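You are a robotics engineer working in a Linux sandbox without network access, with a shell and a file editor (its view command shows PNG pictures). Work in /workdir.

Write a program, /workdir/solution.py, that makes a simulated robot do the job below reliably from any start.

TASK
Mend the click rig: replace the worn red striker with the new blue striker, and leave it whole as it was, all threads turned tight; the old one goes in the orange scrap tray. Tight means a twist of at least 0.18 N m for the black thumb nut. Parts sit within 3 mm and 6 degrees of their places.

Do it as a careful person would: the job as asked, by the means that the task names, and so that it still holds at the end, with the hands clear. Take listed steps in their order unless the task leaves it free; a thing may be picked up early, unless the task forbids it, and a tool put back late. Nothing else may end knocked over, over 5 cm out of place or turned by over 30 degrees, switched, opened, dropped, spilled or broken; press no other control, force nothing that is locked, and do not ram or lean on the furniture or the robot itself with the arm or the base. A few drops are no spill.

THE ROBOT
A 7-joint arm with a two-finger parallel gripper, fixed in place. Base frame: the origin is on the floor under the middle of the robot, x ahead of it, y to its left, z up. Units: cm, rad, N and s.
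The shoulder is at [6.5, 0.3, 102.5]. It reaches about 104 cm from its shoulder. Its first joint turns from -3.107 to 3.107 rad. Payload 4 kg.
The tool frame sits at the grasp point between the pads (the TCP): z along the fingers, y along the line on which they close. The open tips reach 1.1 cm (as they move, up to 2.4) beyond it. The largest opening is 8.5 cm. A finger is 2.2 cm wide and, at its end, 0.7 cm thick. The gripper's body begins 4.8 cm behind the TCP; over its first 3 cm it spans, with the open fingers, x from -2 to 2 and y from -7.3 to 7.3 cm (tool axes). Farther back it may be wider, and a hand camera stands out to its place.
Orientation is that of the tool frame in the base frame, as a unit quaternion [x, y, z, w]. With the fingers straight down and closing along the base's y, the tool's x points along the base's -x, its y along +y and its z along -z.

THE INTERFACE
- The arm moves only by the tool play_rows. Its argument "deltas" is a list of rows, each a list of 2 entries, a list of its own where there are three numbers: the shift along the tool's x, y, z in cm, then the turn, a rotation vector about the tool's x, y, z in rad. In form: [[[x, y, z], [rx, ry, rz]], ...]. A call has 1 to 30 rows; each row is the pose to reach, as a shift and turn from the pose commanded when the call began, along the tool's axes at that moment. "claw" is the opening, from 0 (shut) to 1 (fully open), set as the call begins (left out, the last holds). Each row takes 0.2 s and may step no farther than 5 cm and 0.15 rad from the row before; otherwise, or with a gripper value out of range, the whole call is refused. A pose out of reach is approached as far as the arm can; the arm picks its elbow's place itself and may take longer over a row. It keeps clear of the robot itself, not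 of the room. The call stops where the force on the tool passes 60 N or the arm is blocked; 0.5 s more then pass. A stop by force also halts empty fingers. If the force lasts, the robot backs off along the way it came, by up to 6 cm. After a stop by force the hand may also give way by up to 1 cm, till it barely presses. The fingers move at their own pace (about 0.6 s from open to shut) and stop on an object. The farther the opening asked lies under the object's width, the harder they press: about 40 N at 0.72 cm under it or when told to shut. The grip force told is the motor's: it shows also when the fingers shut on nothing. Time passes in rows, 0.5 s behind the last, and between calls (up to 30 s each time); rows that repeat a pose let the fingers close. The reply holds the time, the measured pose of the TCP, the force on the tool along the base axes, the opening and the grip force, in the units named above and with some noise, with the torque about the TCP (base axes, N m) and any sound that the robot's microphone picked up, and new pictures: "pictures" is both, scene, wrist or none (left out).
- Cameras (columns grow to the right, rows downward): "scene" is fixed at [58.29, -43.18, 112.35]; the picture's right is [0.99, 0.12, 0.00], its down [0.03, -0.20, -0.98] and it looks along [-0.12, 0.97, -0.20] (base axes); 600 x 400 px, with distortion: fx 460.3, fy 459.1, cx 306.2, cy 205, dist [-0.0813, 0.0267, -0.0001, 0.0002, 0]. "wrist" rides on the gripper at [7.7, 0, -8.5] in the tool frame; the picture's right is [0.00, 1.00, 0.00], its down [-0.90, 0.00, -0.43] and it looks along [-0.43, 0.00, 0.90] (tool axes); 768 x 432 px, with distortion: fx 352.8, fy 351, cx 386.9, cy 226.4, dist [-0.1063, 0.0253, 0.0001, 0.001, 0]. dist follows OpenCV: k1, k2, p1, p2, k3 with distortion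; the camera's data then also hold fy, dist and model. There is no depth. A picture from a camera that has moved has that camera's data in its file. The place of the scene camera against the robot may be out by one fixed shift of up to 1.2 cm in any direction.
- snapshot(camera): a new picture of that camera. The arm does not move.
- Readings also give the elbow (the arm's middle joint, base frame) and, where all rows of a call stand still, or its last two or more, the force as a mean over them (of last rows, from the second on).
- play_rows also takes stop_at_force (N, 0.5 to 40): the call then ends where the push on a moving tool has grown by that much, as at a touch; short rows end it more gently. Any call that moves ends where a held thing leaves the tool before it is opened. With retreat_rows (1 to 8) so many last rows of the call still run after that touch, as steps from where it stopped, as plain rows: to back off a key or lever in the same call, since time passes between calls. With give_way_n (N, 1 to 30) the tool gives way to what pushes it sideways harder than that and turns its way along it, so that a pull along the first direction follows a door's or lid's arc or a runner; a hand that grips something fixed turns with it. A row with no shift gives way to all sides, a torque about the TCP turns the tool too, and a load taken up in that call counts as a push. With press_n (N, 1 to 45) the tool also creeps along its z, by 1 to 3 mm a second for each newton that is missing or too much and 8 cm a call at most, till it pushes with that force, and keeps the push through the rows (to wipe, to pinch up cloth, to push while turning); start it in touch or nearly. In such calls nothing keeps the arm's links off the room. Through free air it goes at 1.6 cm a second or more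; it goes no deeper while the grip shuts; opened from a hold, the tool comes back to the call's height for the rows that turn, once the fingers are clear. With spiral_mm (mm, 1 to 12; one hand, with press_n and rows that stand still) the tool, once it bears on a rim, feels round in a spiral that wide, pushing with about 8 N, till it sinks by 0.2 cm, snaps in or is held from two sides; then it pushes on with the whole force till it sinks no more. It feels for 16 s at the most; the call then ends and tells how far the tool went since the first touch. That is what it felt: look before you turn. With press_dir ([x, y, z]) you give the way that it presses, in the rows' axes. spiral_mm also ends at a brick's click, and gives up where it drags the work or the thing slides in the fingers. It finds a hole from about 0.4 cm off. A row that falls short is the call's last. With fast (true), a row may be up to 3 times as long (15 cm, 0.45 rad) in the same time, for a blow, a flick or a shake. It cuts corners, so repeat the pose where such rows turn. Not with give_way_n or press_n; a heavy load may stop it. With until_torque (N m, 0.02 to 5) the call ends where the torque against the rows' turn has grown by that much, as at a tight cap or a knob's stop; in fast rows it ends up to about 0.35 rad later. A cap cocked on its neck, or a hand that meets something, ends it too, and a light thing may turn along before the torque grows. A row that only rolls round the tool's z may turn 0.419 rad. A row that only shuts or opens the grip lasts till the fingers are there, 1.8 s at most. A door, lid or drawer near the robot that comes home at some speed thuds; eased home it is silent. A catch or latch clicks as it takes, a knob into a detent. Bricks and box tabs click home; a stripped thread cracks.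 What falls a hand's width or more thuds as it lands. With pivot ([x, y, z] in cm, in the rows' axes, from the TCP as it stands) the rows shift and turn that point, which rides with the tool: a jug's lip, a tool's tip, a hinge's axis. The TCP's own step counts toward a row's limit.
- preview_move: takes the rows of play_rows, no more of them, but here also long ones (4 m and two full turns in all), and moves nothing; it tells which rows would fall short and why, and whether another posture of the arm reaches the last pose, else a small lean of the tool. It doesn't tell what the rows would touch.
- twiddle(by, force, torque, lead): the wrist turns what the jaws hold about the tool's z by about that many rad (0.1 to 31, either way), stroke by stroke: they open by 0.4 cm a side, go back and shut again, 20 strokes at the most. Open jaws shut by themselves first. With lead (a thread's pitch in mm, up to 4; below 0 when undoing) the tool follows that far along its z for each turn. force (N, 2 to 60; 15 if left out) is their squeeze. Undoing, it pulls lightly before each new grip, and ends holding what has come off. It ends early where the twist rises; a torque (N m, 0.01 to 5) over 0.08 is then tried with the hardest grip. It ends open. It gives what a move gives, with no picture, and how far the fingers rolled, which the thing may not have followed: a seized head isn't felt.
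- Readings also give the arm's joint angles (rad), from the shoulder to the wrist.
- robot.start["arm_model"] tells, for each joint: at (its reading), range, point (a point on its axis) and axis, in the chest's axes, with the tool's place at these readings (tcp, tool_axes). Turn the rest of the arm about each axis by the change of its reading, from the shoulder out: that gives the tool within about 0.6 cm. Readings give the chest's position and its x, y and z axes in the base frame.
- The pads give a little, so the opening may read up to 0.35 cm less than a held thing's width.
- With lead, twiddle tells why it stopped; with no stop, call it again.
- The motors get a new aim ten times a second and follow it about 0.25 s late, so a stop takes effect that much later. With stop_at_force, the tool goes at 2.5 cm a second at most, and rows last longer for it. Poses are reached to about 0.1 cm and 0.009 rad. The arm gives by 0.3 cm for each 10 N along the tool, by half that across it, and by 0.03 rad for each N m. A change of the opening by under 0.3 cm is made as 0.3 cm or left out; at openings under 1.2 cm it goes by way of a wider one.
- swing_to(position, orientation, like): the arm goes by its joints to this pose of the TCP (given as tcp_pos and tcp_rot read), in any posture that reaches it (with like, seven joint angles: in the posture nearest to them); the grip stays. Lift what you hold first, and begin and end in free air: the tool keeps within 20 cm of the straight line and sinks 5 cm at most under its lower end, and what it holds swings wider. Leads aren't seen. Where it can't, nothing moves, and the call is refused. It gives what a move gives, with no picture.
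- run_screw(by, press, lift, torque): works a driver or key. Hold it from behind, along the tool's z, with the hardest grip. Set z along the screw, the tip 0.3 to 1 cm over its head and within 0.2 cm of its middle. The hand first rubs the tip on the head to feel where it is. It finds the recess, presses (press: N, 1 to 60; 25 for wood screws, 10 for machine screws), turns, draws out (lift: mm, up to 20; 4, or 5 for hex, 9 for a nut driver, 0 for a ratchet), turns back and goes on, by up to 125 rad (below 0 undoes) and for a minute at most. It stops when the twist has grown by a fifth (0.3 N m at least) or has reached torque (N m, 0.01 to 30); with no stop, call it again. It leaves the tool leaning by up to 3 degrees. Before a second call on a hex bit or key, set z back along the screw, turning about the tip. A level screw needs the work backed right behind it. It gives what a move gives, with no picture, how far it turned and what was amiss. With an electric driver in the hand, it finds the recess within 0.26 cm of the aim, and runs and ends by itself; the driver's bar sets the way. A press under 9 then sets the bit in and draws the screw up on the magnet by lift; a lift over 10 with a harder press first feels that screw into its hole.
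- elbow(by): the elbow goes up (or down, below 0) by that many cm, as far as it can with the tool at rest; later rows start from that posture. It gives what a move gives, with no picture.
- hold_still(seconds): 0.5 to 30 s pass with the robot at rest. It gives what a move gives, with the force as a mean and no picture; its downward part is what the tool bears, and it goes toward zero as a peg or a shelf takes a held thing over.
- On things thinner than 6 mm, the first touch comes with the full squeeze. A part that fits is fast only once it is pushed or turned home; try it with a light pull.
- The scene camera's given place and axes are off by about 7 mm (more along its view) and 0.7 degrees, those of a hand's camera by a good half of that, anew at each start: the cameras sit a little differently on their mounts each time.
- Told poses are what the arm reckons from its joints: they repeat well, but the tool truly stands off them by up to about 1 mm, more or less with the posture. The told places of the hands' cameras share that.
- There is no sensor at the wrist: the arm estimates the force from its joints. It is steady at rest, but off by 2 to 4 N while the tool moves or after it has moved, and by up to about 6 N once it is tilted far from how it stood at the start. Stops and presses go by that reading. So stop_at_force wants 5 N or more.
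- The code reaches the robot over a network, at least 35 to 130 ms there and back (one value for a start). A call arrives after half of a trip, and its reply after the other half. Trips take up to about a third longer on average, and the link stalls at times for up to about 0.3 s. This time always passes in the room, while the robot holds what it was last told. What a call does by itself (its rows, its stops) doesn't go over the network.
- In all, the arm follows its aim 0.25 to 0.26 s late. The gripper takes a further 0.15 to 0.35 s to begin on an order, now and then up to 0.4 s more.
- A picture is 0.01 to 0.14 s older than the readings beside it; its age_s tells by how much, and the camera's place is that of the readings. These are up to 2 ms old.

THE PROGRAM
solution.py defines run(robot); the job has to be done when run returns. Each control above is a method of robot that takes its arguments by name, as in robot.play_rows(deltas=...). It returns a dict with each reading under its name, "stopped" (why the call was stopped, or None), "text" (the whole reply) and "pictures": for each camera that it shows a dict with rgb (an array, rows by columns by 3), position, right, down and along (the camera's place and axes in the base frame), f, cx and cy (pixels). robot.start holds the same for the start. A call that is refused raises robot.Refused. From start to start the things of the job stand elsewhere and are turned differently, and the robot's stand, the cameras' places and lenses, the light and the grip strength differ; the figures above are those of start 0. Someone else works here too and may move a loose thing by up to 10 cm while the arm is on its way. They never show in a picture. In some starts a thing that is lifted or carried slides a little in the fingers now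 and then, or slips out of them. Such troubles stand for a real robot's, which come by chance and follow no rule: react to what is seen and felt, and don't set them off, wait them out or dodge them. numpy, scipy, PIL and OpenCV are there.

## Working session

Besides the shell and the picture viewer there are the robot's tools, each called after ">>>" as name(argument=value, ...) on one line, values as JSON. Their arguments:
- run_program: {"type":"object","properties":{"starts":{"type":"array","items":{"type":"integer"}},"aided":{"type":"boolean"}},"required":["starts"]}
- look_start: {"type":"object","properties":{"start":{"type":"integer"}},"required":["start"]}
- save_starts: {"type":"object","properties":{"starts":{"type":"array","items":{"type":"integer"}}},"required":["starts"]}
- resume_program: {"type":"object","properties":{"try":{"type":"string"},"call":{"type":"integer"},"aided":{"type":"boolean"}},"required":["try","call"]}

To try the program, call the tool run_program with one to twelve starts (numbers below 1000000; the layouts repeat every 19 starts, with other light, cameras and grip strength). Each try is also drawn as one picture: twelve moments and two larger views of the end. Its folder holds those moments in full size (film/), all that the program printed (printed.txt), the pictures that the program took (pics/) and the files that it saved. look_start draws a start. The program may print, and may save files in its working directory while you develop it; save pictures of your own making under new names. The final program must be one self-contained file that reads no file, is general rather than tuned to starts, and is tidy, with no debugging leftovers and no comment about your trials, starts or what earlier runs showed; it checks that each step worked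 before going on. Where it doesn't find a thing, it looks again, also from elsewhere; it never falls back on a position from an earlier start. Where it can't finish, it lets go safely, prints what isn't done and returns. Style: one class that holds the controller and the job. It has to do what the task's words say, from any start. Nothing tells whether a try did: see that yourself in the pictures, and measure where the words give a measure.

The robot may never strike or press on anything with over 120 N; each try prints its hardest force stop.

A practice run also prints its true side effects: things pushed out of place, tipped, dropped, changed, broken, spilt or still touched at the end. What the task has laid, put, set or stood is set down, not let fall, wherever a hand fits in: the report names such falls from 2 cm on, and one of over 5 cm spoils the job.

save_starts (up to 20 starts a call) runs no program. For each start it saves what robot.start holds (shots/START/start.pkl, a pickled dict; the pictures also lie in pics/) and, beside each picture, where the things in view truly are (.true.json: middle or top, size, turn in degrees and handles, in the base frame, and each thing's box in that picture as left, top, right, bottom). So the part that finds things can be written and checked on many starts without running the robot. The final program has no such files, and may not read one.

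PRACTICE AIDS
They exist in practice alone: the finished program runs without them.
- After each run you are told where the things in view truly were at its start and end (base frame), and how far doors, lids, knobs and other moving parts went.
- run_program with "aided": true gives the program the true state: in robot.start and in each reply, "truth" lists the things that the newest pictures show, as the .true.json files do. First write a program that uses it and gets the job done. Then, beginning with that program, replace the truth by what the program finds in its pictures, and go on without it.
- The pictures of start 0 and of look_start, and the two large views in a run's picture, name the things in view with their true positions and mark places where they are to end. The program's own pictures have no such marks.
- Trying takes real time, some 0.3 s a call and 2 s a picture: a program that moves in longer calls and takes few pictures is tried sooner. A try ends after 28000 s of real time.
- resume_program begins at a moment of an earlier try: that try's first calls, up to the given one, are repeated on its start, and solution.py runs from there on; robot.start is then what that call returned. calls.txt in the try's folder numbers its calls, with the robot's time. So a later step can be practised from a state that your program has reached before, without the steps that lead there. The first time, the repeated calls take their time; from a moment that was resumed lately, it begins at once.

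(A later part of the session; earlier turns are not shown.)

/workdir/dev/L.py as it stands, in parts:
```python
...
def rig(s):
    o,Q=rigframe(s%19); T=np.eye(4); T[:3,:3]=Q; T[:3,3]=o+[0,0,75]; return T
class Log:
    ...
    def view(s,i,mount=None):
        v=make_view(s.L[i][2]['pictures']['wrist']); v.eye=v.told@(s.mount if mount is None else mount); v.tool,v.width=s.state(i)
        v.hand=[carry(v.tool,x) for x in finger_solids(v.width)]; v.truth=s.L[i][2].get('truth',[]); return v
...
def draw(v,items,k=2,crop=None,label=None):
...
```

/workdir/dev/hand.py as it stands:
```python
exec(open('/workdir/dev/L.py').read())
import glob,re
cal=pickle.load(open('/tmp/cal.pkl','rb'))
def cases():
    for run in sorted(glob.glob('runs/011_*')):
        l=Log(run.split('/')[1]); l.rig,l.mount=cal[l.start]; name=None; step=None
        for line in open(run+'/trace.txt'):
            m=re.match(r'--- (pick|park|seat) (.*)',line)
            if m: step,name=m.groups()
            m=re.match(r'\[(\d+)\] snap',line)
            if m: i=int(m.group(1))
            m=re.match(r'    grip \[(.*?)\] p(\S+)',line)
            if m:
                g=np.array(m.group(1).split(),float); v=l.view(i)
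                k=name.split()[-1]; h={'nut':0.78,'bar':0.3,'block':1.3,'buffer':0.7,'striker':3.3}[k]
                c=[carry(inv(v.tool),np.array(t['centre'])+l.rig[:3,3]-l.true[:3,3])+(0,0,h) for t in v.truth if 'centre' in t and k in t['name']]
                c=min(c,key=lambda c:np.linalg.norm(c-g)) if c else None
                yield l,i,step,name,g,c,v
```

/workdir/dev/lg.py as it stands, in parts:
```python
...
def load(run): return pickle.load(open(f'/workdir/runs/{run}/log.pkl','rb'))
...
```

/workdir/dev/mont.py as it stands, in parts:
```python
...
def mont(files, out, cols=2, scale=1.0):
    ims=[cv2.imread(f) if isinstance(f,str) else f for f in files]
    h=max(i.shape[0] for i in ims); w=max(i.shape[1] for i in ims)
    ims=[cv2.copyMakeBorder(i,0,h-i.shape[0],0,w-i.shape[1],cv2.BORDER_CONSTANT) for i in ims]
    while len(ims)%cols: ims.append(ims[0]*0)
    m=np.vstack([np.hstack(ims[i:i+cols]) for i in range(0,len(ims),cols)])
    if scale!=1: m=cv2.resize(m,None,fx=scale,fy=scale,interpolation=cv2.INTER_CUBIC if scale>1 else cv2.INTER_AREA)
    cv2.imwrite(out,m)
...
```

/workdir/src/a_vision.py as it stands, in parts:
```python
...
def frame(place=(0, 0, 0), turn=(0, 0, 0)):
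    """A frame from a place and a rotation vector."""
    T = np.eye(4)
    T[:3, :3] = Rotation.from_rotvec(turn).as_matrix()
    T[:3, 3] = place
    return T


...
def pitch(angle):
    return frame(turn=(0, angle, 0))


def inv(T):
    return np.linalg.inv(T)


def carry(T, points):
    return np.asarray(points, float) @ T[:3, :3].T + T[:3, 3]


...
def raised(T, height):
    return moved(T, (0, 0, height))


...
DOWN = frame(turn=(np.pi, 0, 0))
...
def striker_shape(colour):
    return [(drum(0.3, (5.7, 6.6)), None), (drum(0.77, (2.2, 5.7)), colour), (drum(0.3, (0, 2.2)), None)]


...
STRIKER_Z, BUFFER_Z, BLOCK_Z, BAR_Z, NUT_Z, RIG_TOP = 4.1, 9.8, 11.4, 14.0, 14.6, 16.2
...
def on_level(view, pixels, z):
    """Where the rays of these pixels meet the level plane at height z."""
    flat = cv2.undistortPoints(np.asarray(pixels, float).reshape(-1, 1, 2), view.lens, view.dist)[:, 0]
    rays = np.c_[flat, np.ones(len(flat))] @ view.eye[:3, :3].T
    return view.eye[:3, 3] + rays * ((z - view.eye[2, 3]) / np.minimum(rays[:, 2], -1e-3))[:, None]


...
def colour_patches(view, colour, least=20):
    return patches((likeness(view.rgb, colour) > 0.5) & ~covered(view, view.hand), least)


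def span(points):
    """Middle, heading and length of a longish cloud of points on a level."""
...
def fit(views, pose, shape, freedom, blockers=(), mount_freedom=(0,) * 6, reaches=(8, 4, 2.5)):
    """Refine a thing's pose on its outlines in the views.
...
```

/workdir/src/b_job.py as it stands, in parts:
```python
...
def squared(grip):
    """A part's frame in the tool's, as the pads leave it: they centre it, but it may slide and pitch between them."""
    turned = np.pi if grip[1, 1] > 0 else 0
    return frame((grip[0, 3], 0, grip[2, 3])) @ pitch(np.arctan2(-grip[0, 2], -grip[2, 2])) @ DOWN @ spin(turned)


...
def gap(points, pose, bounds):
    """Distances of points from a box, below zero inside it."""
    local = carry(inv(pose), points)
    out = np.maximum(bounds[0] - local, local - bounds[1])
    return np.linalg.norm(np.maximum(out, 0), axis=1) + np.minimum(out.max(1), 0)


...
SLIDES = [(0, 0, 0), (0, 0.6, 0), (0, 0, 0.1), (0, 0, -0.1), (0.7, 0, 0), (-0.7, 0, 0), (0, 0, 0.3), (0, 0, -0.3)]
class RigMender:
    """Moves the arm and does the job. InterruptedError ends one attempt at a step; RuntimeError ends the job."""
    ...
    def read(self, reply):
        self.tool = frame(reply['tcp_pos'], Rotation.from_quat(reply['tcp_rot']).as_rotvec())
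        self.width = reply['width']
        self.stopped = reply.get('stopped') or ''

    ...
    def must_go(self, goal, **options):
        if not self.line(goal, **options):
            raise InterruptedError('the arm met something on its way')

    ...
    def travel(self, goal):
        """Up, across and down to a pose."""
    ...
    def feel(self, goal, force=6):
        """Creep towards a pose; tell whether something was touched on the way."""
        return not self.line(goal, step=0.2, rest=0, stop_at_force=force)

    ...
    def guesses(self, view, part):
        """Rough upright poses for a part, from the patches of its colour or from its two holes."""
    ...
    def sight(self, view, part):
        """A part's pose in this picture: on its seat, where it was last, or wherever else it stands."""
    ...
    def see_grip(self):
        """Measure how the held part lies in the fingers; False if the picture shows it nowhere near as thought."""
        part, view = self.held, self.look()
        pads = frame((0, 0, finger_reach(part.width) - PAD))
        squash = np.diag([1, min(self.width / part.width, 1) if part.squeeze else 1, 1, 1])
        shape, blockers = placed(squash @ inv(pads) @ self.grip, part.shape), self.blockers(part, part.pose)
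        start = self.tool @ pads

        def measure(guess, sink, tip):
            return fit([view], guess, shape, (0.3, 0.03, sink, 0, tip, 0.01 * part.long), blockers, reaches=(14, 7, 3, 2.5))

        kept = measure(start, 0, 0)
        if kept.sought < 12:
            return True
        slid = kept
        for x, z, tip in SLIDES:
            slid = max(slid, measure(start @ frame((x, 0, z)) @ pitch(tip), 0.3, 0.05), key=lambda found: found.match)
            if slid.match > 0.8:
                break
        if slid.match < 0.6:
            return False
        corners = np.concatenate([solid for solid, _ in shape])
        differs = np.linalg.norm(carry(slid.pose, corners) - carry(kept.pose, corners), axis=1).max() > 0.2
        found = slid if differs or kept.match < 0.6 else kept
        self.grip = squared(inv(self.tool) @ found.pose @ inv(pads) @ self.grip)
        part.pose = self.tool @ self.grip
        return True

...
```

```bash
            if self.feel(raised(top, -3), 5):
                heights.append(self.tool[2, 3] - top[2, 3])
            self.must_go(raised(self.aim, 0.8))
            if len(heights) > 1 and abs(heights[-1] - heights[-2]) < 0.06:
                return np.mean(heights[-2:])
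        raise InterruptedError('the clamp bar cannot be felt')

    def survey(self):
        """Fix the rig's pose and the camera's seat on the hand, from all round and by a touch on the bar."""
        self.mount, views = np.eye(4), []
        self.find_rig()
        for x, y, yaw, height in ((2, -12, 0, 36), (2, 0, 0, 29), (0, 1, np.pi / 2, 25), (-3, 0, np.pi, 25),
                                  (-7, 0, 0, 23), (11, 0, 0, 23), (3, 0, 0, 22.7)):
            if self.swing(self.lookout(x, y, yaw, height)):
                self.read(self.robot.hold_still(seconds=0.5))
                views.append(self.look())
            if 0 < len(views) <= 2:
                found = fit(views[-1:], self.rig, RIG, (3, 3, 3, 0, 0, 0.1), reaches=(64, 32, 16, 8, 4))
                found = found if found.match > 0.62 else spot_rig(views[-1])
                if not found and len(views) == 2:
                    raise InterruptedError('the rig cannot be made out from close by')
                self.rig = found.pose if found else self.rig
        mount_freedom = (1, 1, 1, 0.02, 0.02, 0.02)
        found = fit(views, self.rig, RIG, (1, 1, 1, 0, 0, 0.05), (), mount_freedom, (48, 24, 12, 6, 3))
        if len(views) < 5 or found.match < 0.7:
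            raise InterruptedError('the pictures of the rig do not agree')
        self.rig = found.pose
        error = self.touch_bar()
        self.rig = raised(self.rig, error)
        self.mount = inv(views[0].told) @ raised(views[0].told @ found.mount, error)
        for view in views:
            view.eye = view.told @ self.mount
        found = fit(views, self.rig, RIG, (1, 1, 0, 0, 0, 0.05), (), mount_freedom, (6, 3, 2.5))
        self.rig, self.mount = found.pose, self.mount @ found.mount
        for view in views:
            view.eye = view.told @ self.mount
        self.take_stock(views)

    def take_stock(self, views):
        """Note the places of the upper parts, and find the tray and the spare striker."""
        for part, place, spot in ((self.nuts[0], (-STUD_X, 0, NUT_Z), (18, -11.5)),
                                  (self.nuts[1], (STUD_X, 0, NUT_Z), (21, -18.5)),
                                  (self.bar, (0, 0, BAR_Z), (0, -18.5)), (self.block, (0, 0, BLOCK_Z), (0, -11.5))):
            part.pose = part.home = self.rig @ frame(place)
            part.spot = spot
        self.spare.foot = SPARE_Z
        for part in (self.tray, self.spare):
            part.pose = next((pose for pose in (self.sight(view, part) for view in views) if pose is not None), None)
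            self.find(part)
        self.spare.socket = self.spare.pose

    def tell_strikers(self):
        """See which of the two strikers is the red one."""
        for y in (-10, -16, -6):
            self.travel(self.lookout(2, y))
            view = self.look()
            red = likeness(view.rgb, 'red')
            bodies = [carry(self.rig, drum(0.6, (STRIKER_Z + 2.4, STRIKER_Z + 5), x)) for x in (-STRIKER_X, STRIKER_X)]
            left, right = (red[covered(view, [body], 0)].mean() for body in bodies)
            if abs(left - right) > 0.2:
                break
        else:
            raise RuntimeError('no red striker is to be seen in the rig')
        side = -STRIKER_X if left > right else STRIKER_X
        for part, x, z in ((self.worn, side, STRIKER_Z), (self.buffer, side, BUFFER_Z),
                           (self.good, -side, STRIKER_Z), (self.good_buffer, -side, BUFFER_Z)):
            part.pose = part.home = self.rig @ frame((x, 0, z))
        self.spare.home = self.worn.socket = self.worn.home
        self.buffer.spot = (-18, -15)

    def sits(self, part):
        """Whether a look from where the hand is shows the part in its place."""
        pose = self.match(self.look(), part, part.home, ON_SEAT)
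        return pose is not None and apart(pose, part.home) < 0.22

    def confirm(self, part):
        """Make sure that a part just let go sits in its place, if need be by a second look from higher up."""
        if not self.sits(part):
            self.find(part)
            if part.pose is not part.home:
                raise InterruptedError(f'the {part.name} does not sit right')
        part.pose = part.home

    def in_tray(self):
        """Whether the red striker is seen to lie in the tray."""
        self.find(self.tray)
        view = self.look()
        for patch in colour_patches(view, 'red'):
            middle, _, length = span(on_level(view, patch, self.rig[2, 3] + TRAY_FLOOR + 0.8))
            if length > 2 and gap(middle[None], self.tray.pose, self.tray.bounds)[0] < -0.3:
                return True
        return False

    # ------------------------------------------------------------ handling

    def reach_for(self, part):
        """Bring the open jaws around a part, after a last look from close by."""
        self.jaws(part.opening)
        for _ in range(4):
            goal = self.plan_grip(part)
            hover = raised(goal, max(part.bounds[1][2] - part.low + 2, 4.5 if part.long else 3.5))
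            self.travel(hover)
            pose = self.sight(self.look(), part)
            if pose is None:
                raise InterruptedError(f'the {part.name} is no longer where it was seen')
            shift, part.pose = pose @ inv(part.pose), pose
            if apart(shift @ goal, goal) < 0.6 and abs(heading(shift)) < 0.08:
                goal = shift @ goal
                self.must_go(raised(goal, hover[2, 3] - goal[2, 3] - 0.8), step=0.4, rest=0)
                self.must_go(goal, step=0.4, rest=2, stop_at_force=10)
                return
        raise InterruptedError(f'the {part.name} does not keep still')

    def unscrew(self):
        """Turn the nut between the jaws until it is off its thread and held."""
        options = {}
        for _ in range(7):
            self.twiddle(-31, **options)
            if 'come off' in self.stopped:
                return
            options = {'torque': 1.0} if self.stopped else {}

    def pick(self, part):
        """Take a part that has just been found, a nut off its thread, and draw it clear."""
        self.reach_for(part)
        grip, seated = inv(self.tool) @ part.pose, self.near_seat(part)
        if part.foot and not seated:
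            part.socket, seated = part.pose, True
        if part.shape is NUT and seated:
            self.unscrew()
        else:
            self.jaws(part.squeeze)
        if not -0.6 < self.width - part.width < 0.3:
            raise InterruptedError(f'the fingers missed the {part.name}')
        self.held, self.grip = part, squared(grip)
        part.pose = self.tool @ self.grip
        if part.long and not seated and not self.see_grip():
            self.held = None
            raise InterruptedError(f'the {part.name} is not between the fingers as it should be')
        self.must_go(raised(self.aim, part.draw + 1 if seated else 1), step=0.3, rest=0, stop_at_force=20)

    def release(self):
        part, self.held = self.held, None
        self.jaws(part.opening)
        self.must_go(raised(self.aim, max(part.bounds[1][2] - part.low + 2, 4)), step=0.8)

    def spots(self, part):
        """Places on the table in front of the rig, clear of all that is known, the handiest first."""
        low, high = part.bounds
        plan = box(np.linspace(low[0], high[0], 9), (low[1], high[1]), [0.5])
        boxes = self.obstacles(part)[1:]
        for x, y in sorted(product(range(-24, 25, 3), (-11.5, -15, -18.5)),
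                           key=lambda p: np.hypot(p[0] - part.spot[0], p[1] - part.spot[1])):
            pose = self.rig @ frame((x, y, 0))
            if min(gap(carry(pose, plan), *entry).min() for entry in boxes) > 3.5:
                yield pose

    def park(self, part):
        """Set the held part down in its socket, or on a bare piece of the table."""
        if part.socket is not None:
            self.seat(part, part.socket, part.draw)
            return self.release()
        low, high = part.bounds
        patch = box(np.arange(low[0] - 1.5, high[0] + 1.5, 0.3), np.arange(low[1] - 2, high[1] + 2, 0.3), [0])
        for spot, _ in zip(self.spots(part), range(12)):
            pose = self.plan_place(part, spot)
            if pose is None:
                continue
            aside = self.rig[:3, 1] * (7 if part.long else 0)
            self.travel(self.over(moved(pose @ inv(self.grip), aside)))
            if not is_bare(self.look(), carry(spot, patch), [carry(part.pose, solid) for solid, _ in part.shape]):
                continue
            self.travel(raised(pose, 3.5) @ inv(self.grip))
            self.see_grip()
            self.must_go(raised(pose, 1.5) @ inv(self.grip), step=0.4, rest=0, stop_at_force=10)
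            if self.feel(raised(pose, -1.5) @ inv(self.grip)):
                part.pose = pose
                return self.release()
        raise RuntimeError(f'there is no free place for the {part.name}')

    def seat(self, part, place, depth):
        """Lower the held part into or onto its seat; where it meets a rim, lift it and try close by."""
        pose = self.plan_place(part, place)
        if pose is None:
            raise InterruptedError(f'there is no room to seat the {part.name}')
        self.travel(raised(pose, depth + 2.5) @ inv(self.grip))
        for shift in PROBES:
            if not self.see_grip():
                raise InterruptedError(f'the {part.name} has shifted in the fingers')
            goal = moved(pose, shift)
            self.must_go(raised(goal, depth + 0.6) @ inv(self.grip), step=0.4, rest=2, stop_at_force=10)
            self.feel(raised(goal, -0.6) @ inv(self.grip))
            if 0.3 < part.pose[2, 3] - pose[2, 3] < depth - 0.3:
                self.feel(raised(goal, -0.6) @ inv(self.grip), 12)
            if part.pose[2, 3] - pose[2, 3] < 0.8 and self.see_grip() and abs(part.pose[2, 3] - pose[2, 3]) < 0.3:
                return
            self.must_go(raised(self.aim, max(pose[2, 3] + depth - part.pose[2, 3], 0) + 1.2), step=0.4)
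        raise InterruptedError(f'the {part.name} would not go on its seat')

    def regroup(self):
        """Get the hand empty and clear."""
        if self.held:
            try:
                self.line(raised(self.aim, 2), step=0.5, stop_at_force=20)
                self.park(self.held)
            except InterruptedError as trouble:
                print(f'while setting down: {trouble}')
        if not self.held:
            self.jaws(max(self.width, 3.4))
            self.line(raised(self.aim, 2), step=0.5, stop_at_force=20)

    def attempt(self, step, *arguments):
        """Do a step, starting it anew after a slip, a miss or a part that has been moved."""
        for _ in range(6):
            try:
                return step(*arguments)
            except InterruptedError as trouble:
                print(f'trying again: {trouble}')
                self.regroup()
        raise RuntimeError('the same step went wrong again and again')

    # ------------------------------------------------------------ the job

    def fetch(self, part):
        if self.held is not part:
            self.find(part)
            self.pick(part)

    def take_off(self, part):
        self.fetch(part)
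        self.park(part)

    def put_on(self, part):
        self.fetch(part)
        self.seat(part, part.home, part.draw)
        self.release()
        self.confirm(part)

    def screw_on(self, nut):
        """Start a nut on its stud and turn it until the twist holds, with the fingers no longer rolling."""
        self.fetch(nut)
        self.seat(nut, raised(nut.home, NUT_ENTERED), nut.draw - NUT_ENTERED)
        self.held = None
        for _ in range(7):
            if self.twiddle(31, torque=NUT_TORQUE) < 0.3 and 'torque asked' in self.stopped:
                break
        else:
            raise InterruptedError(f'the {nut.name} does not tighten')
        self.must_go(raised(self.aim, 3.5), step=0.8)
        self.confirm(nut)

    def lay_in_tray(self):
        """Lower the held striker until it touches the tray's floor; tell whether the tray was still there."""
        self.find(self.tray)
        self.see_grip()
        goal = next((goal for goal in self.plan_scrap() if self.cross_to(goal)), None)
        if goal is None:
            raise InterruptedError('there is no room to reach into the tray')
        self.must_go(raised(goal, 4), step=2.0)
        pose = self.match(self.look(), self.tray, self.tray.pose, ON_TABLE)
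        if pose is None or apart(pose, self.tray.pose) > 0.8:
            return False
        self.must_go(raised(goal, 1.5), step=0.4, rest=0, stop_at_force=10)
        self.feel(raised(goal, -0.3), 5)
        return True

    def scrap(self, striker):
        self.fetch(striker)
        if not any(self.lay_in_tray() for _ in range(4)):
            raise InterruptedError('the tray does not keep still')
        self.release()
        if not self.in_tray():
            raise InterruptedError('the worn striker is not in the tray')
        striker.pose = None

    def steps(self):
        """The job, step by step: (words, method, arguments)."""
        upper = self.nuts + [self.bar, self.block]
        return ([('find the rig, the tray and the new striker', self.survey, ())]
                + [(f'take off the {part.name}', self.take_off, (part,)) for part in upper]
                + [('tell the worn striker from the good one', self.tell_strikers, ()),
                   ('take off the buffer', self.take_off, (self.buffer,)),
                   ('lay the worn striker in the tray', self.scrap, (self.worn,))]
                + [(f'put on the {part.name}', self.put_on, (part,))
                   for part in (self.spare, self.buffer, self.block, self.bar)]
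                + [(f'tighten the {nut.name}', self.screw_on, (nut,)) for nut in self.nuts])

    def withdraw(self):
        """End with the hand empty and well above the rig."""
        try:
            if self.held:
                self.regroup()
            if self.rig is not None:
                self.cross_to(self.lookout(0, -10, height=28))
        except (InterruptedError, RuntimeError) as trouble:
            print(f'could not withdraw: {trouble}')

    def mend(self):
        left = self.steps()
        try:
            while left:
                self.attempt(left[0][1], *left[0][2])
                left.pop(0)
        except (RuntimeError, self.robot.Refused) as trouble:
            print(f'stopped: {trouble}. Not done: ' + '; '.join(words for words, _, _ in left))
        self.withdraw()
        if not left:
            print('the rig is mended and the worn striker lies in the tray')


def run(robot):
    RigMender(robot).mend()
E
python3 - <<'E'
s=open('/workdir/src/b_job.py').read()
s=s.replace("STAND = np.array([(-1.2, -1.2, -SPARE_Z), (1.2, 1.2, 2.2)])\n","STAND = np.array([(-1.2, -1.2, -SPARE_Z), (1.2, 1.2, 2.2)])\nWORK_PLACE = np.array([(-45, -28, 0), (45, 20, 0)])\n")
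s=s.replace("""PROBES = [np.zeros(3)] * 2 + [radius * np.array([np.cos(turn), np.sin(turn), 0]) for radius, count in ((0.14, 6), (0.28, 10))
                              for turn in np.arange(count) * 2 * np.pi / count]
""","""PROBES = [(radius * np.cos(turn), radius * np.sin(turn), 0) for radius, count in ((0, 2), (0.14, 6), (0.28, 10))
          for turn in np.arange(count) * 2 * np.pi / count]

# Where a held part is sought in the fingers: shifts along the tool's x and z, and a pitch.
SLIDES = [(0, 0, 0), (0, 0.6, 0), (0, 0, 0.1), (0, 0, -0.1), (0.7, 0, 0), (-0.7, 0, 0), (0, 0, 0.3), (0, 0, -0.3)]
""")
open('/workdir/src/b_job.py','w').write(s)
E
cat > /tmp/a.py <<'E'
exec(open('/workdir/dev/hand.py').read())
res={}
st=pickle.load(open('/workdir/shots/0/start.pkl','rb'))
t0=time.time()
for l,i,step,name,g,c,v in cases():
    k=name.split()[-1]
    if c is None or (k=='nut' and i>320): continue
    m=RigMender(SimpleNamespace(start=st)); m.rig=l.rig; m.tool=v.tool; m.width=v.width; m.look=lambda: v
    p={'nut':m.nuts[0],'bar':m.bar,'block':m.block,'buffer':m.buffer}.get(k) or (m.spare if 'new' in name else m.worn)
    if k in('striker','buffer'):
        m.good.pose=l.rig@frame((1.6,0,STRIKER_Z)); m.good_buffer.pose=l.rig@frame((1.6,0,BUFFER_Z))
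    if k=='nut' and abs(g[2]-2.72)>0.1: g=np.array([0,0,2.72])
    m.held=p; m.grip=frame((g[0],0,g[2]))@DOWN; p.pose=m.tool@m.grip
    ok=m.see_grip(); H=m.grip
    res.setdefault(k+' '+step,[]).append([l.start,i,*(g-c)[[0,2]],ok,*(H[:3,3]-c)[[0,2]],np.degrees(np.arctan2(-H[0,2],-H[2,2]))])
for k,a in res.items():
    a=np.array(a); print(k,len(a),'med',np.median(a[:,2:],0),'mad',np.median(abs(a[:,2:]-np.median(a[:,2:],0)),0)*1.48)
    for r in a:
        if abs(r[5])>0.12 or abs(r[6])>0.17 or not r[4] or abs(r[7])>0.8: print('     ',r)
print(time.time()-t0)
E
python3 /tmp/a.py
```

```text
nut pick 20 med [-0.01 -0.05  1.    0.04  0.    0.  ] mad [0.06 0.07 0.   0.03 0.02 0.11]
      [104.   281.    -0.09   0.     0.    -0.09   0.    -0.  ]
      [104.  307.   -0.1   0.    0.   -0.1   0.   -0. ]
      [109.   296.    -0.04  -0.     1.     0.76  -0.69   6.85]
nut park 15 med [-0.05 -0.15  1.   -0.02  0.01 -0.  ] mad [0.06 0.16 0.   0.09 0.04 0.08]
bar pick 11 med [-0.   -0.02  1.   -0.02 -0.02 -0.  ] mad [0.01 0.02 0.   0.03 0.02 0.  ]
      [122.    88.    -0.01  -0.03   1.    -0.    -0.05  -1.05]
bar park 7 med [-0.01 -0.02  1.   -0.04 -0.02 -0.  ] mad [0.01 0.03 0.   0.05 0.02 0.  ]
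      [122.    96.    -0.01  -0.27   1.     0.05  -0.03   1.77]
block pick 11 med [-0.01 -0.01  1.   -0.01 -0.01 -0.  ] mad [0.02 0.02 0.   0.02 0.02 0.  ]
      [109.   114.     0.01   0.19   1.     0.03   0.19   0.  ]
block park 7 med [-0.01  0.02  1.   -0.02  0.03 -0.  ] mad [0.02 0.02 0.   0.05 0.07 0.  ]
      [109.   122.    -0.08   0.25   1.    -0.02   0.25  -0.  ]
buffer pick 12 med [-0.01 -0.    1.   -0.02 -0.    0.  ] mad [0.04 0.01 0.   0.05 0.01 0.  ]
buffer park 8 med [ 0.    0.09  1.    0.03  0.09 -0.  ] mad [0.04 0.06 0.   0.04 0.06 0.  ]
      [128.   243.     1.09   0.71   0.     1.09   0.71  -0.  ]
striker pick 19 med [-0.01 -0.02  1.   -0.01 -0.02  0.  ] mad [0.04 0.02 0.   0.04 0.02 0.  ]
      [104.   189.    -0.02  -0.02   1.     0.01  -0.16  -1.7 ]
      [118.   173.     0.02  -0.1    1.    -0.17   0.25   0.69]
      [122.   169.    -0.01  -0.08   1.    -0.17   0.28   0.25]
      [122.   189.     0.06  -0.01   1.    -0.2   -0.03  -5.17]
striker seat 10 med [-0.01 -0.03  1.   -0.03 -0.01  0.  ] mad [0.02 0.04 0.   0.04 0.05 0.  ]
      [104.   194.    -0.02  -0.09   1.    -0.23   0.27  -0.36]
      [109.   196.     0.    -0.06   1.    -0.17  -0.1   -4.27]
      [122.   194.     0.03  -0.04   1.    -0.77   0.02 -15.83]
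buffer seat 14 med [0.03 0.11 1.   0.02 0.11 0.  ] mad [0.18 0.17 0.   0.16 0.17 0.  ]
      [115.   220.    -0.     0.22   1.    -0.16   0.22  -0.  ]
      [128.   224.     1.11   0.73   0.     1.11   0.73  -0.  ]
      [128.   226.     1.11   0.64   0.     1.11   0.64  -0.  ]
      [128.   229.     1.01   0.73   0.     1.01   0.73  -0.  ]
      [128.   231.     1.03   0.66   0.     1.03   0.66  -0.  ]
      [128.   234.     1.07   0.74   0.     1.07   0.74  -0.  ]
block seat 8 med [-0.05  0.    1.   -0.04  0.02 -0.  ] mad [0.05 0.03 0.   0.04 0.03 0.  ]
      [109.   242.    -0.05  -0.04   1.     0.     0.19   0.92]
      [115.   244.     0.01  -0.04   1.     0.03  -0.05   1.15]
bar seat 8 med [-0.01 -0.    1.   -0.01  0.02 -0.  ] mad [0.04 0.03 0.   0.03 0.04 0.  ]
      [115.   268.     0.02  -0.     1.    -0.     0.02   1.24]
      [122.   263.    -0.02   0.02   1.     0.01   0.15   1.15]
nut seat 20 med [-0.03 -0.02  1.    0.01 -0.02 -0.  ] mad [0.04 0.03 0.   0.04 0.03 0.  ]
20.952892303466797
```

```bash
cd /workdir; cat > /tmp/a.py <<'E'
exec(open('/workdir/dev/hand.py').read())
ims=[]
for l,i,step,name,g,c,v in cases():
    if 'striker' in name and (l.start,i) in ((104,194),(122,194),(109,196),(118,173),(122,189),(115,194)):
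        v.rgb=np.clip(v.rgb/255,0,1)**0.7*255
        ims.append(draw(v,[(v.tool@frame((g[0],0,g[2]))@DOWN,striker_shape('blue'))],3,(347,220,427,375),f'{l.start}:{i}'))
mont(ims,'v/a.png',6)
E
python3 /tmp/a.py
```

```text
(no output)
```

View /workdir/v/a.png

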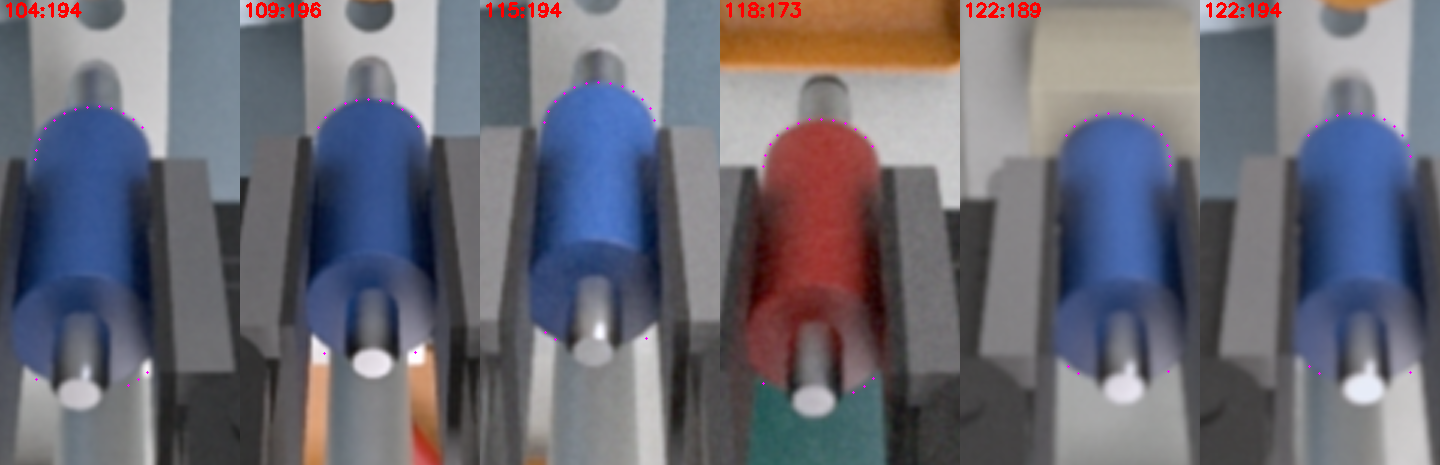

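```bash
cd /workdir; python3 - <<'E'
s=open('/workdir/src/b_job.py').read()
a=s.index("        def measure(guess, sink, tip):"); b=s.index("        self.grip = squared(inv(self.tool) @ found.pose")
s=s[:a]+'''        def measure(guess, sink=0.3, tip=0.05):
            freedom = (0.3, 0.03, sink, 0, tip, 0.01 * part.long)
            return fit([view], guess, shape, freedom, blockers, reaches=(14, 7, 3, 2.5))

        found, slid = measure(start, 0, 0), measure(start)
        if found.sought < 12:
            return True
        corners = np.concatenate([solid for solid, _ in shape])
        differs = np.linalg.norm(carry(slid.pose, corners) - carry(found.pose, corners), axis=1).max() > 0.25
        if (differs and part.long) or found.match < min(slid.match - 0.15, 0.7):
            found = slid
        if found.match < 0.6:
            found = max((measure(start @ frame((x, 0, z)) @ pitch(tip)) for x, z, tip in SLIDES), key=lambda f: f.match)
            if found.match < 0.7:
                return False
'''+s[b:]
s=s.replace("SLIDES = [(0, 0, 0), (0, 0.6, 0)","SLIDES = [(0, 0.6, 0)").replace("# Where a held part is sought in the fingers:","# Where else a held part is sought in the fingers:")
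a=s.index("            self.feel(raised(goal, -0.6) @ inv(self.grip))\n"); b=s.index("            self.must_go(raised(self.aim, max(pose[2, 3] + depth")
s=s[:a]+'''            touched = self.feel(raised(goal, -0.7) @ inv(self.grip))
            if 0.3 < part.pose[2, 3] - pose[2, 3] < depth - 0.4:
                touched = self.feel(raised(goal, -0.7) @ inv(self.grip), 12)
            if touched and part.pose[2, 3] < pose[2, 3] + slack and self.see_grip():
                if abs(part.pose[2, 3] - pose[2, 3]) < slack:
                    return
'''+s[b:]
s=s.replace("""        self.travel(raised(pose, depth + 2.5) @ inv(self.grip))
""","""        self.travel(raised(pose, depth + 2.5) @ inv(self.grip))
        slack = min(0.45 * depth, 1.0)
""")
open('/workdir/src/b_job.py','w').write(s)
E
cat > /tmp/a.py <<'E'
exec(open('/workdir/dev/hand.py').read())
res={}
st=pickle.load(open('/workdir/shots/0/start.pkl','rb'))
for l,i,step,name,g,c,v in cases():
    k=name.split()[-1]
    if c is None or (k=='nut' and (i>320 or step=='pick')) or (l.start==128 and i>222): continue
    m=RigMender(SimpleNamespace(start=st)); m.rig=l.rig; m.tool=v.tool; m.width=v.width; m.look=lambda: v
    p={'nut':m.nuts[0],'bar':m.bar,'block':m.block,'buffer':m.buffer}.get(k) or (m.spare if 'new' in name else m.worn)
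    if k in('striker','buffer'):
        m.good.pose=l.rig@frame((1.6,0,STRIKER_Z)); m.good_buffer.pose=l.rig@frame((1.6,0,BUFFER_Z))
    if k=='nut' and abs(g[2]-2.72)>0.1: g=np.array([0,0,2.72])
    for tag,dz,dp in (('',0,0),(' z.35',-0.35,0),(' p5',0,0.09)):
        if tag and (step=='pick' or i%2): continue
        pads=frame((0,0,1.6)); m.held=p; m.grip=pads@frame((0,0,dz))@pitch(dp)@inv(pads)@frame((g[0],0,g[2]))@DOWN; p.pose=m.tool@m.grip
        ok=m.see_grip(); H=m.grip
        res.setdefault(k+tag,[]).append([l.start,i,ok,*(H[:3,3]-c)[[0,2]],np.degrees(np.arctan2(-H[0,2],-H[2,2]))])
for k,a in sorted(res.items()):
    a=np.array(a); print(k,len(a),'ok',a[:,2].mean(),'med',np.median(a[:,3:],0),'max',abs(a[:,3:]).max(0))
    for r in a:
        if ' ' not in k and (abs(r[3])>0.12 or abs(r[4])>0.2 or not r[2] or abs(r[5])>0.8): print('     ',r)
# tray check and block search
for run in ('011_start104','011_start109','011_start115','011_start122','011_start128'):
    l=Log(run); l.rig,l.mount=cal[l.start]; m=RigMender(SimpleNamespace(start=st)); m.rig=l.rig; out=[];red=[]
    m.tray.pose=m.sight(l.view(l.snaps[4]),m.tray)
    for i in l.snaps:
        v=l.view(i); tb=[t for t in v.truth if 'block' in t['name'] and t['centre'][2]<77]
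        if v.tool[2,3]>97 and tb:
            g=list(m.guesses(v,m.block)); loc=carry(inv(l.rig),v.tool[:3,3])
            out.append(f"{loc[0]:.0f},{loc[1]:.0f}:"+''.join('+' if np.linalg.norm((x[:3,3]-tb[0]['centre'])[:2])<0.6 else 'x' for x in g))
        if i>176 and v.tool[2,3]>93 and any('worn' in t['name'] for t in v.truth):
            red.append([(round(span(on_level(v,p,76.2))[2],1),round(gap(span(on_level(v,p,76.2))[0][None],m.tray.pose,m.tray.bounds)[0],1)) for p in colour_patches(v,'red')][:2])
    print(run,' '.join(out)); print('   red',str(red).replace('np.float64',''))
E
python3 /tmp/a.py
```

```text
bar 26 ok 1.0 med [-0.02 -0.   -0.  ] max [0.08 0.15 2.26]
      [115.   268.     1.    -0.     0.02   1.24]
      [122.    96.     1.     0.06   0.03   2.26]
      [122.   263.     1.     0.01   0.15   1.15]
bar p5 12 ok 1.0 med [-0.02  0.09  0.59] max [0.06 0.14 2.71]
bar z.35 12 ok 1.0 med [-0.02  0.04  0.32] max [0.06 0.09 2.  ]
block 26 ok 1.0 med [-0.02 -0.   -0.  ] max [0.11 0.27 1.85]
      [109.   122.     1.    -0.02   0.25  -0.  ]
      [109.   242.     1.     0.     0.19   0.92]
      [122.   243.     1.    -0.11  -0.27  -1.85]
block p5 12 ok 1.0 med [0.   0.07 0.43] max [0.09 0.23 1.23]
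block z.35 12 ok 1.0 med [-0.01  0.05  0.33] max [0.1  0.21 1.12]
buffer 28 ok 1.0 med [-0.02  0.    0.  ] max [0.16 0.22 0.  ]
      [115.   220.     1.    -0.16   0.22  -0.  ]
buffer p5 4 ok 1.0 med [0.04 0.06 5.16] max [0.08 0.22 5.16]
buffer z.35 4 ok 1.0 med [ 0.25 -0.29  0.  ] max [0.29 0.31 0.  ]
nut 35 ok 1.0 med [ 0.03 -0.02 -0.  ] max [0.26 0.25 0.23]
      [109.    48.     1.     0.26  -0.23  -0.  ]
      [118.    50.     1.     0.17  -0.24  -0.  ]
      [118.    76.     1.     0.15  -0.25   0.  ]
      [128.    72.     1.     0.16  -0.15   0.  ]
nut p5 26 ok 1.0 med [ 0.12 -0.02  5.16] max [0.33 0.26 5.16]
nut z.35 26 ok 1.0 med [-0.03  0.04  0.03] max [0.12 0.14 1.68]
striker 29 ok 1.0 med [-0.   -0.02  0.  ] max [0.08 0.11 0.  ]
striker p5 5 ok 1.0 med [ 0.23 -0.07  5.16] max [0.24 0.11 5.16]
striker z.35 5 ok 1.0 med [ 0.19 -0.4   0.  ] max [0.2  0.44 0.  ]
011_start104 2,-10:xxxxxxxxxxxx+xxxxxxxxxxxxxx 0,-0:xxx+xxxxxxxxxxx -18,-15:x 0,0:xx+xxxxxxx -24,4:x -24,4:x 23,2:xxxx -16,-15:xxx 2,-12:xxxxxxx+xxxxxxxxxxxxxxxxxx
   red [[], [((3.5), (-1.1))], [], [], [], [], [], [((2.8), (-1.1))], [], [((1.5), (-1.1)), ((0.9), (17.4))], [((3.9), (-1.1)), ((0.9), (17.4))], [((1.5), (69.7))], [((2.8), (43.1))], [((2.6), (61.9)), ((3.4), (-1.1))], [((3.3), (-1.1))]]
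011_start109 2,-10:xxxx+xxxxxxxx 0,0:xxxxxxxxx+xxxxxxxxxxxxxxxxxxxxxx -18,-15:xx 0,0:xxxxxxxx+xxxxxxxxxxxxxxxxxx -16,-0:xxxx -16,-0:xxxxx 24,4:xxx -16,-15:xxxxxxxxxxxxx 2,-11:xxxx+xxxxxxx
   red [[], [((3.6), (-1.2))], [], [], [((1.3), (29.1))], [], [], [], [], [], [((1.1), (28.5)), ((1.0), (29.2))], [((1.4), (29.5)), ((1.5), (30.6))], [((1.1), (28.5)), ((1.2), (29.2))], [((1.5), (29.5)), ((1.4), (30.7))], [((1.1), (28.6)), ((0.9), (-1.2))], [((1.4), (29.5)), ((1.4), (30.8))], [], [((2.8), (-1.2))], [((1.1), (28.5)), ((1.2), (29.1))], [((1.4), (29.5)), ((1.5), (30.6))], [((3.8), (-1.2))], [((1.0), (61.1))], [], [], [((7.4), (45.8))], [((3.6), (-1.2))]]
011_start115 2,-10:xxxxxxxxx+xxxxxxxxxxxxxxxx 0,-0:xxxxx+xxxxxxxxxx -18,-15:x 0,-0:xxxxx+xxxxxxxxxxxxxxxxxx -24,4: -24,4: 22,2:xxxxx -16,-15:xx 2,-11:xxxxxxxx+xxxxxxxxxxxxxxxxxx
   red [[((1.9), (43.2)), ((2.0), (43.0))], [((3.4), (-1.2))], [], [((0.9), (29.9)), ((0.8), (27.3))], [((2.4), (-1.2)), ((1.1), (30.3))], [], [((2.2), (-1.2)), ((0.9), (30.0))], [((3.0), (-1.2)), ((1.0), (30.0))], [], [((3.2), (-1.2)), ((1.2), (29.3))], [((3.8), (-1.2)), ((1.3), (24.8))], [((4.0), (-1.2)), ((3.0), (51.7))], [((1.6), (69.9))], [((2.4), (-1.2)), ((0.9), (28.7))], [((1.1), (29.0)), ((1.0), (26.6))], [((2.1), (-1.2)), ((0.8), (28.7))], [((0.9), (29.2)), ((1.6), (-1.2))]]
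011_start122 2,-10:xxx+xxxxxxxxxx 0,0:xxxxxxxx+xxxxxxxxx -18,-15: 0,-0:xxxxxxxxx+xxxxxxxxxxxxxxxx -24,4:x -24,4:x 23,2:x -16,-15:xx 2,-11:xxxxxx+xxxxxxx
   red [[], [((3.6), (-1.2))], [], [], [((4.3), (-1.2))], [], [], [((4.5), (-1.2))], [], [], [], [], [], [], [], [], [], [], [], [], [], [], [], [], [], [], [], [], [], [], [((3.8), (-1.2))], [((4.2), (-1.2)), ((1.2), (44.8))], [((3.1), (-1.2))], [((4.1), (-1.2)), ((1.2), (44.0))], [((4.1), (-1.2)), ((1.1), (44.9))], [((3.1), (-1.2))], [((3.9), (-1.2)), ((1.2), (44.0))], [((4.2), (-1.2)), ((1.2), (44.8))]]
011_start128 2,-10:xxxxx+xxxxxxxxxx 0,0:xxxxx+xxxxxxxxx -18,-15:xxxx 0,-0:xxxxx+xxxxxxxxxxx -16,-1:xxxxx -16,-1:xxxxx 24,4:x -16,-15:xxxxxxxxxxxxxx -18,-15:xxxxxx -16,-15:xxxxxxxxxxx -9,-20:xxxxxxxxxxxxxx -22,-10:xxx -0,-10:xxxxxxx+xxxxxxx -22,6:x 0,6:xxxx+xxxxxxxxxx 24,-10:x+xxxxx -18,-14:xxxxxxx -11,-19: -22,-10:x -0,-10:xxxxxxx+xxxxxxxxxxxxxxxx -22,6:x 0,6:xxxxx+xxxxxxxx 24,-10:x+xxxxxxx -18,-14:xxxxxxxxxxx -11,-19: -22,-10:x -0,-10:xxxxxxxx+xxxxxxxxxxx -22,6:x 0,6:xxxxx+xxxxxxxxxx 24,-10:x+xxxxx -18,-14:xxxxxxxxx -11,-19: -22,-10:x -0,-10:xxxxxx+xxxxxxx -22,6: 0,6:xxxxx+xxxxxxx 24,-10:x+xxxxx -18,-14:xxxxxxxxxx -11,-19:xxx -22,-10:xx -0,-10:xxxxxxxx+xxxxxxxxxxxxxxxx -22,6: 0,6:xxxx+xxxxxxx 24,-10:x+xxxxxx
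   red [[], [((3.6), (-1.2))], [((3.5), (-1.2))], [((3.6), (-1.2))], [((3.6), (-1.2))], [((3.6), (-1.2))], [((3.9), (-1.2))], [((3.6), (-1.2)), ((4.1), (50.0))], [((4.0), (-1.2)), ((1.6), (47.9))], [((3.9), (-1.2))], [((3.5), (-1.2))], [((3.5), (-1.2))], [((3.5), (-1.2))], [((3.9), (-1.2))], [((3.5), (-1.2)), ((4.3), (50.2))], [((3.8), (-1.2)), ((1.6), (47.9))], [((3.9), (-1.2))], [((3.6), (-1.2))], [((3.6), (-1.2))], [((3.5), (-1.2))], [((3.7), (-1.2))], [((3.6), (-1.2)), ((4.1), (50.2))], [((3.8), (-1.2)), ((1.6), (47.9))], [((4.2), (-1.2))], [((3.5), (-1.2))], [((3.5), (-1.2))], [((3.6), (-1.2))], [((3.9), (-1.2))], [((3.6), (-1.2)), ((4.1), (50.2))], [((4.0), (-1.2)), ((1.5), (47.9))], [((4.4), (-1.2))], [((3.5), (-1.2))], [((3.5), (-1.2))], [((3.5), (-1.2))], [((3.7), (-1.2))], [((3.6), (-1.2)), ((4.3), (50.2))], [((3.9), (-1.2)), ((1.6), (47.8))], [((4.4), (-1.2))]]
```

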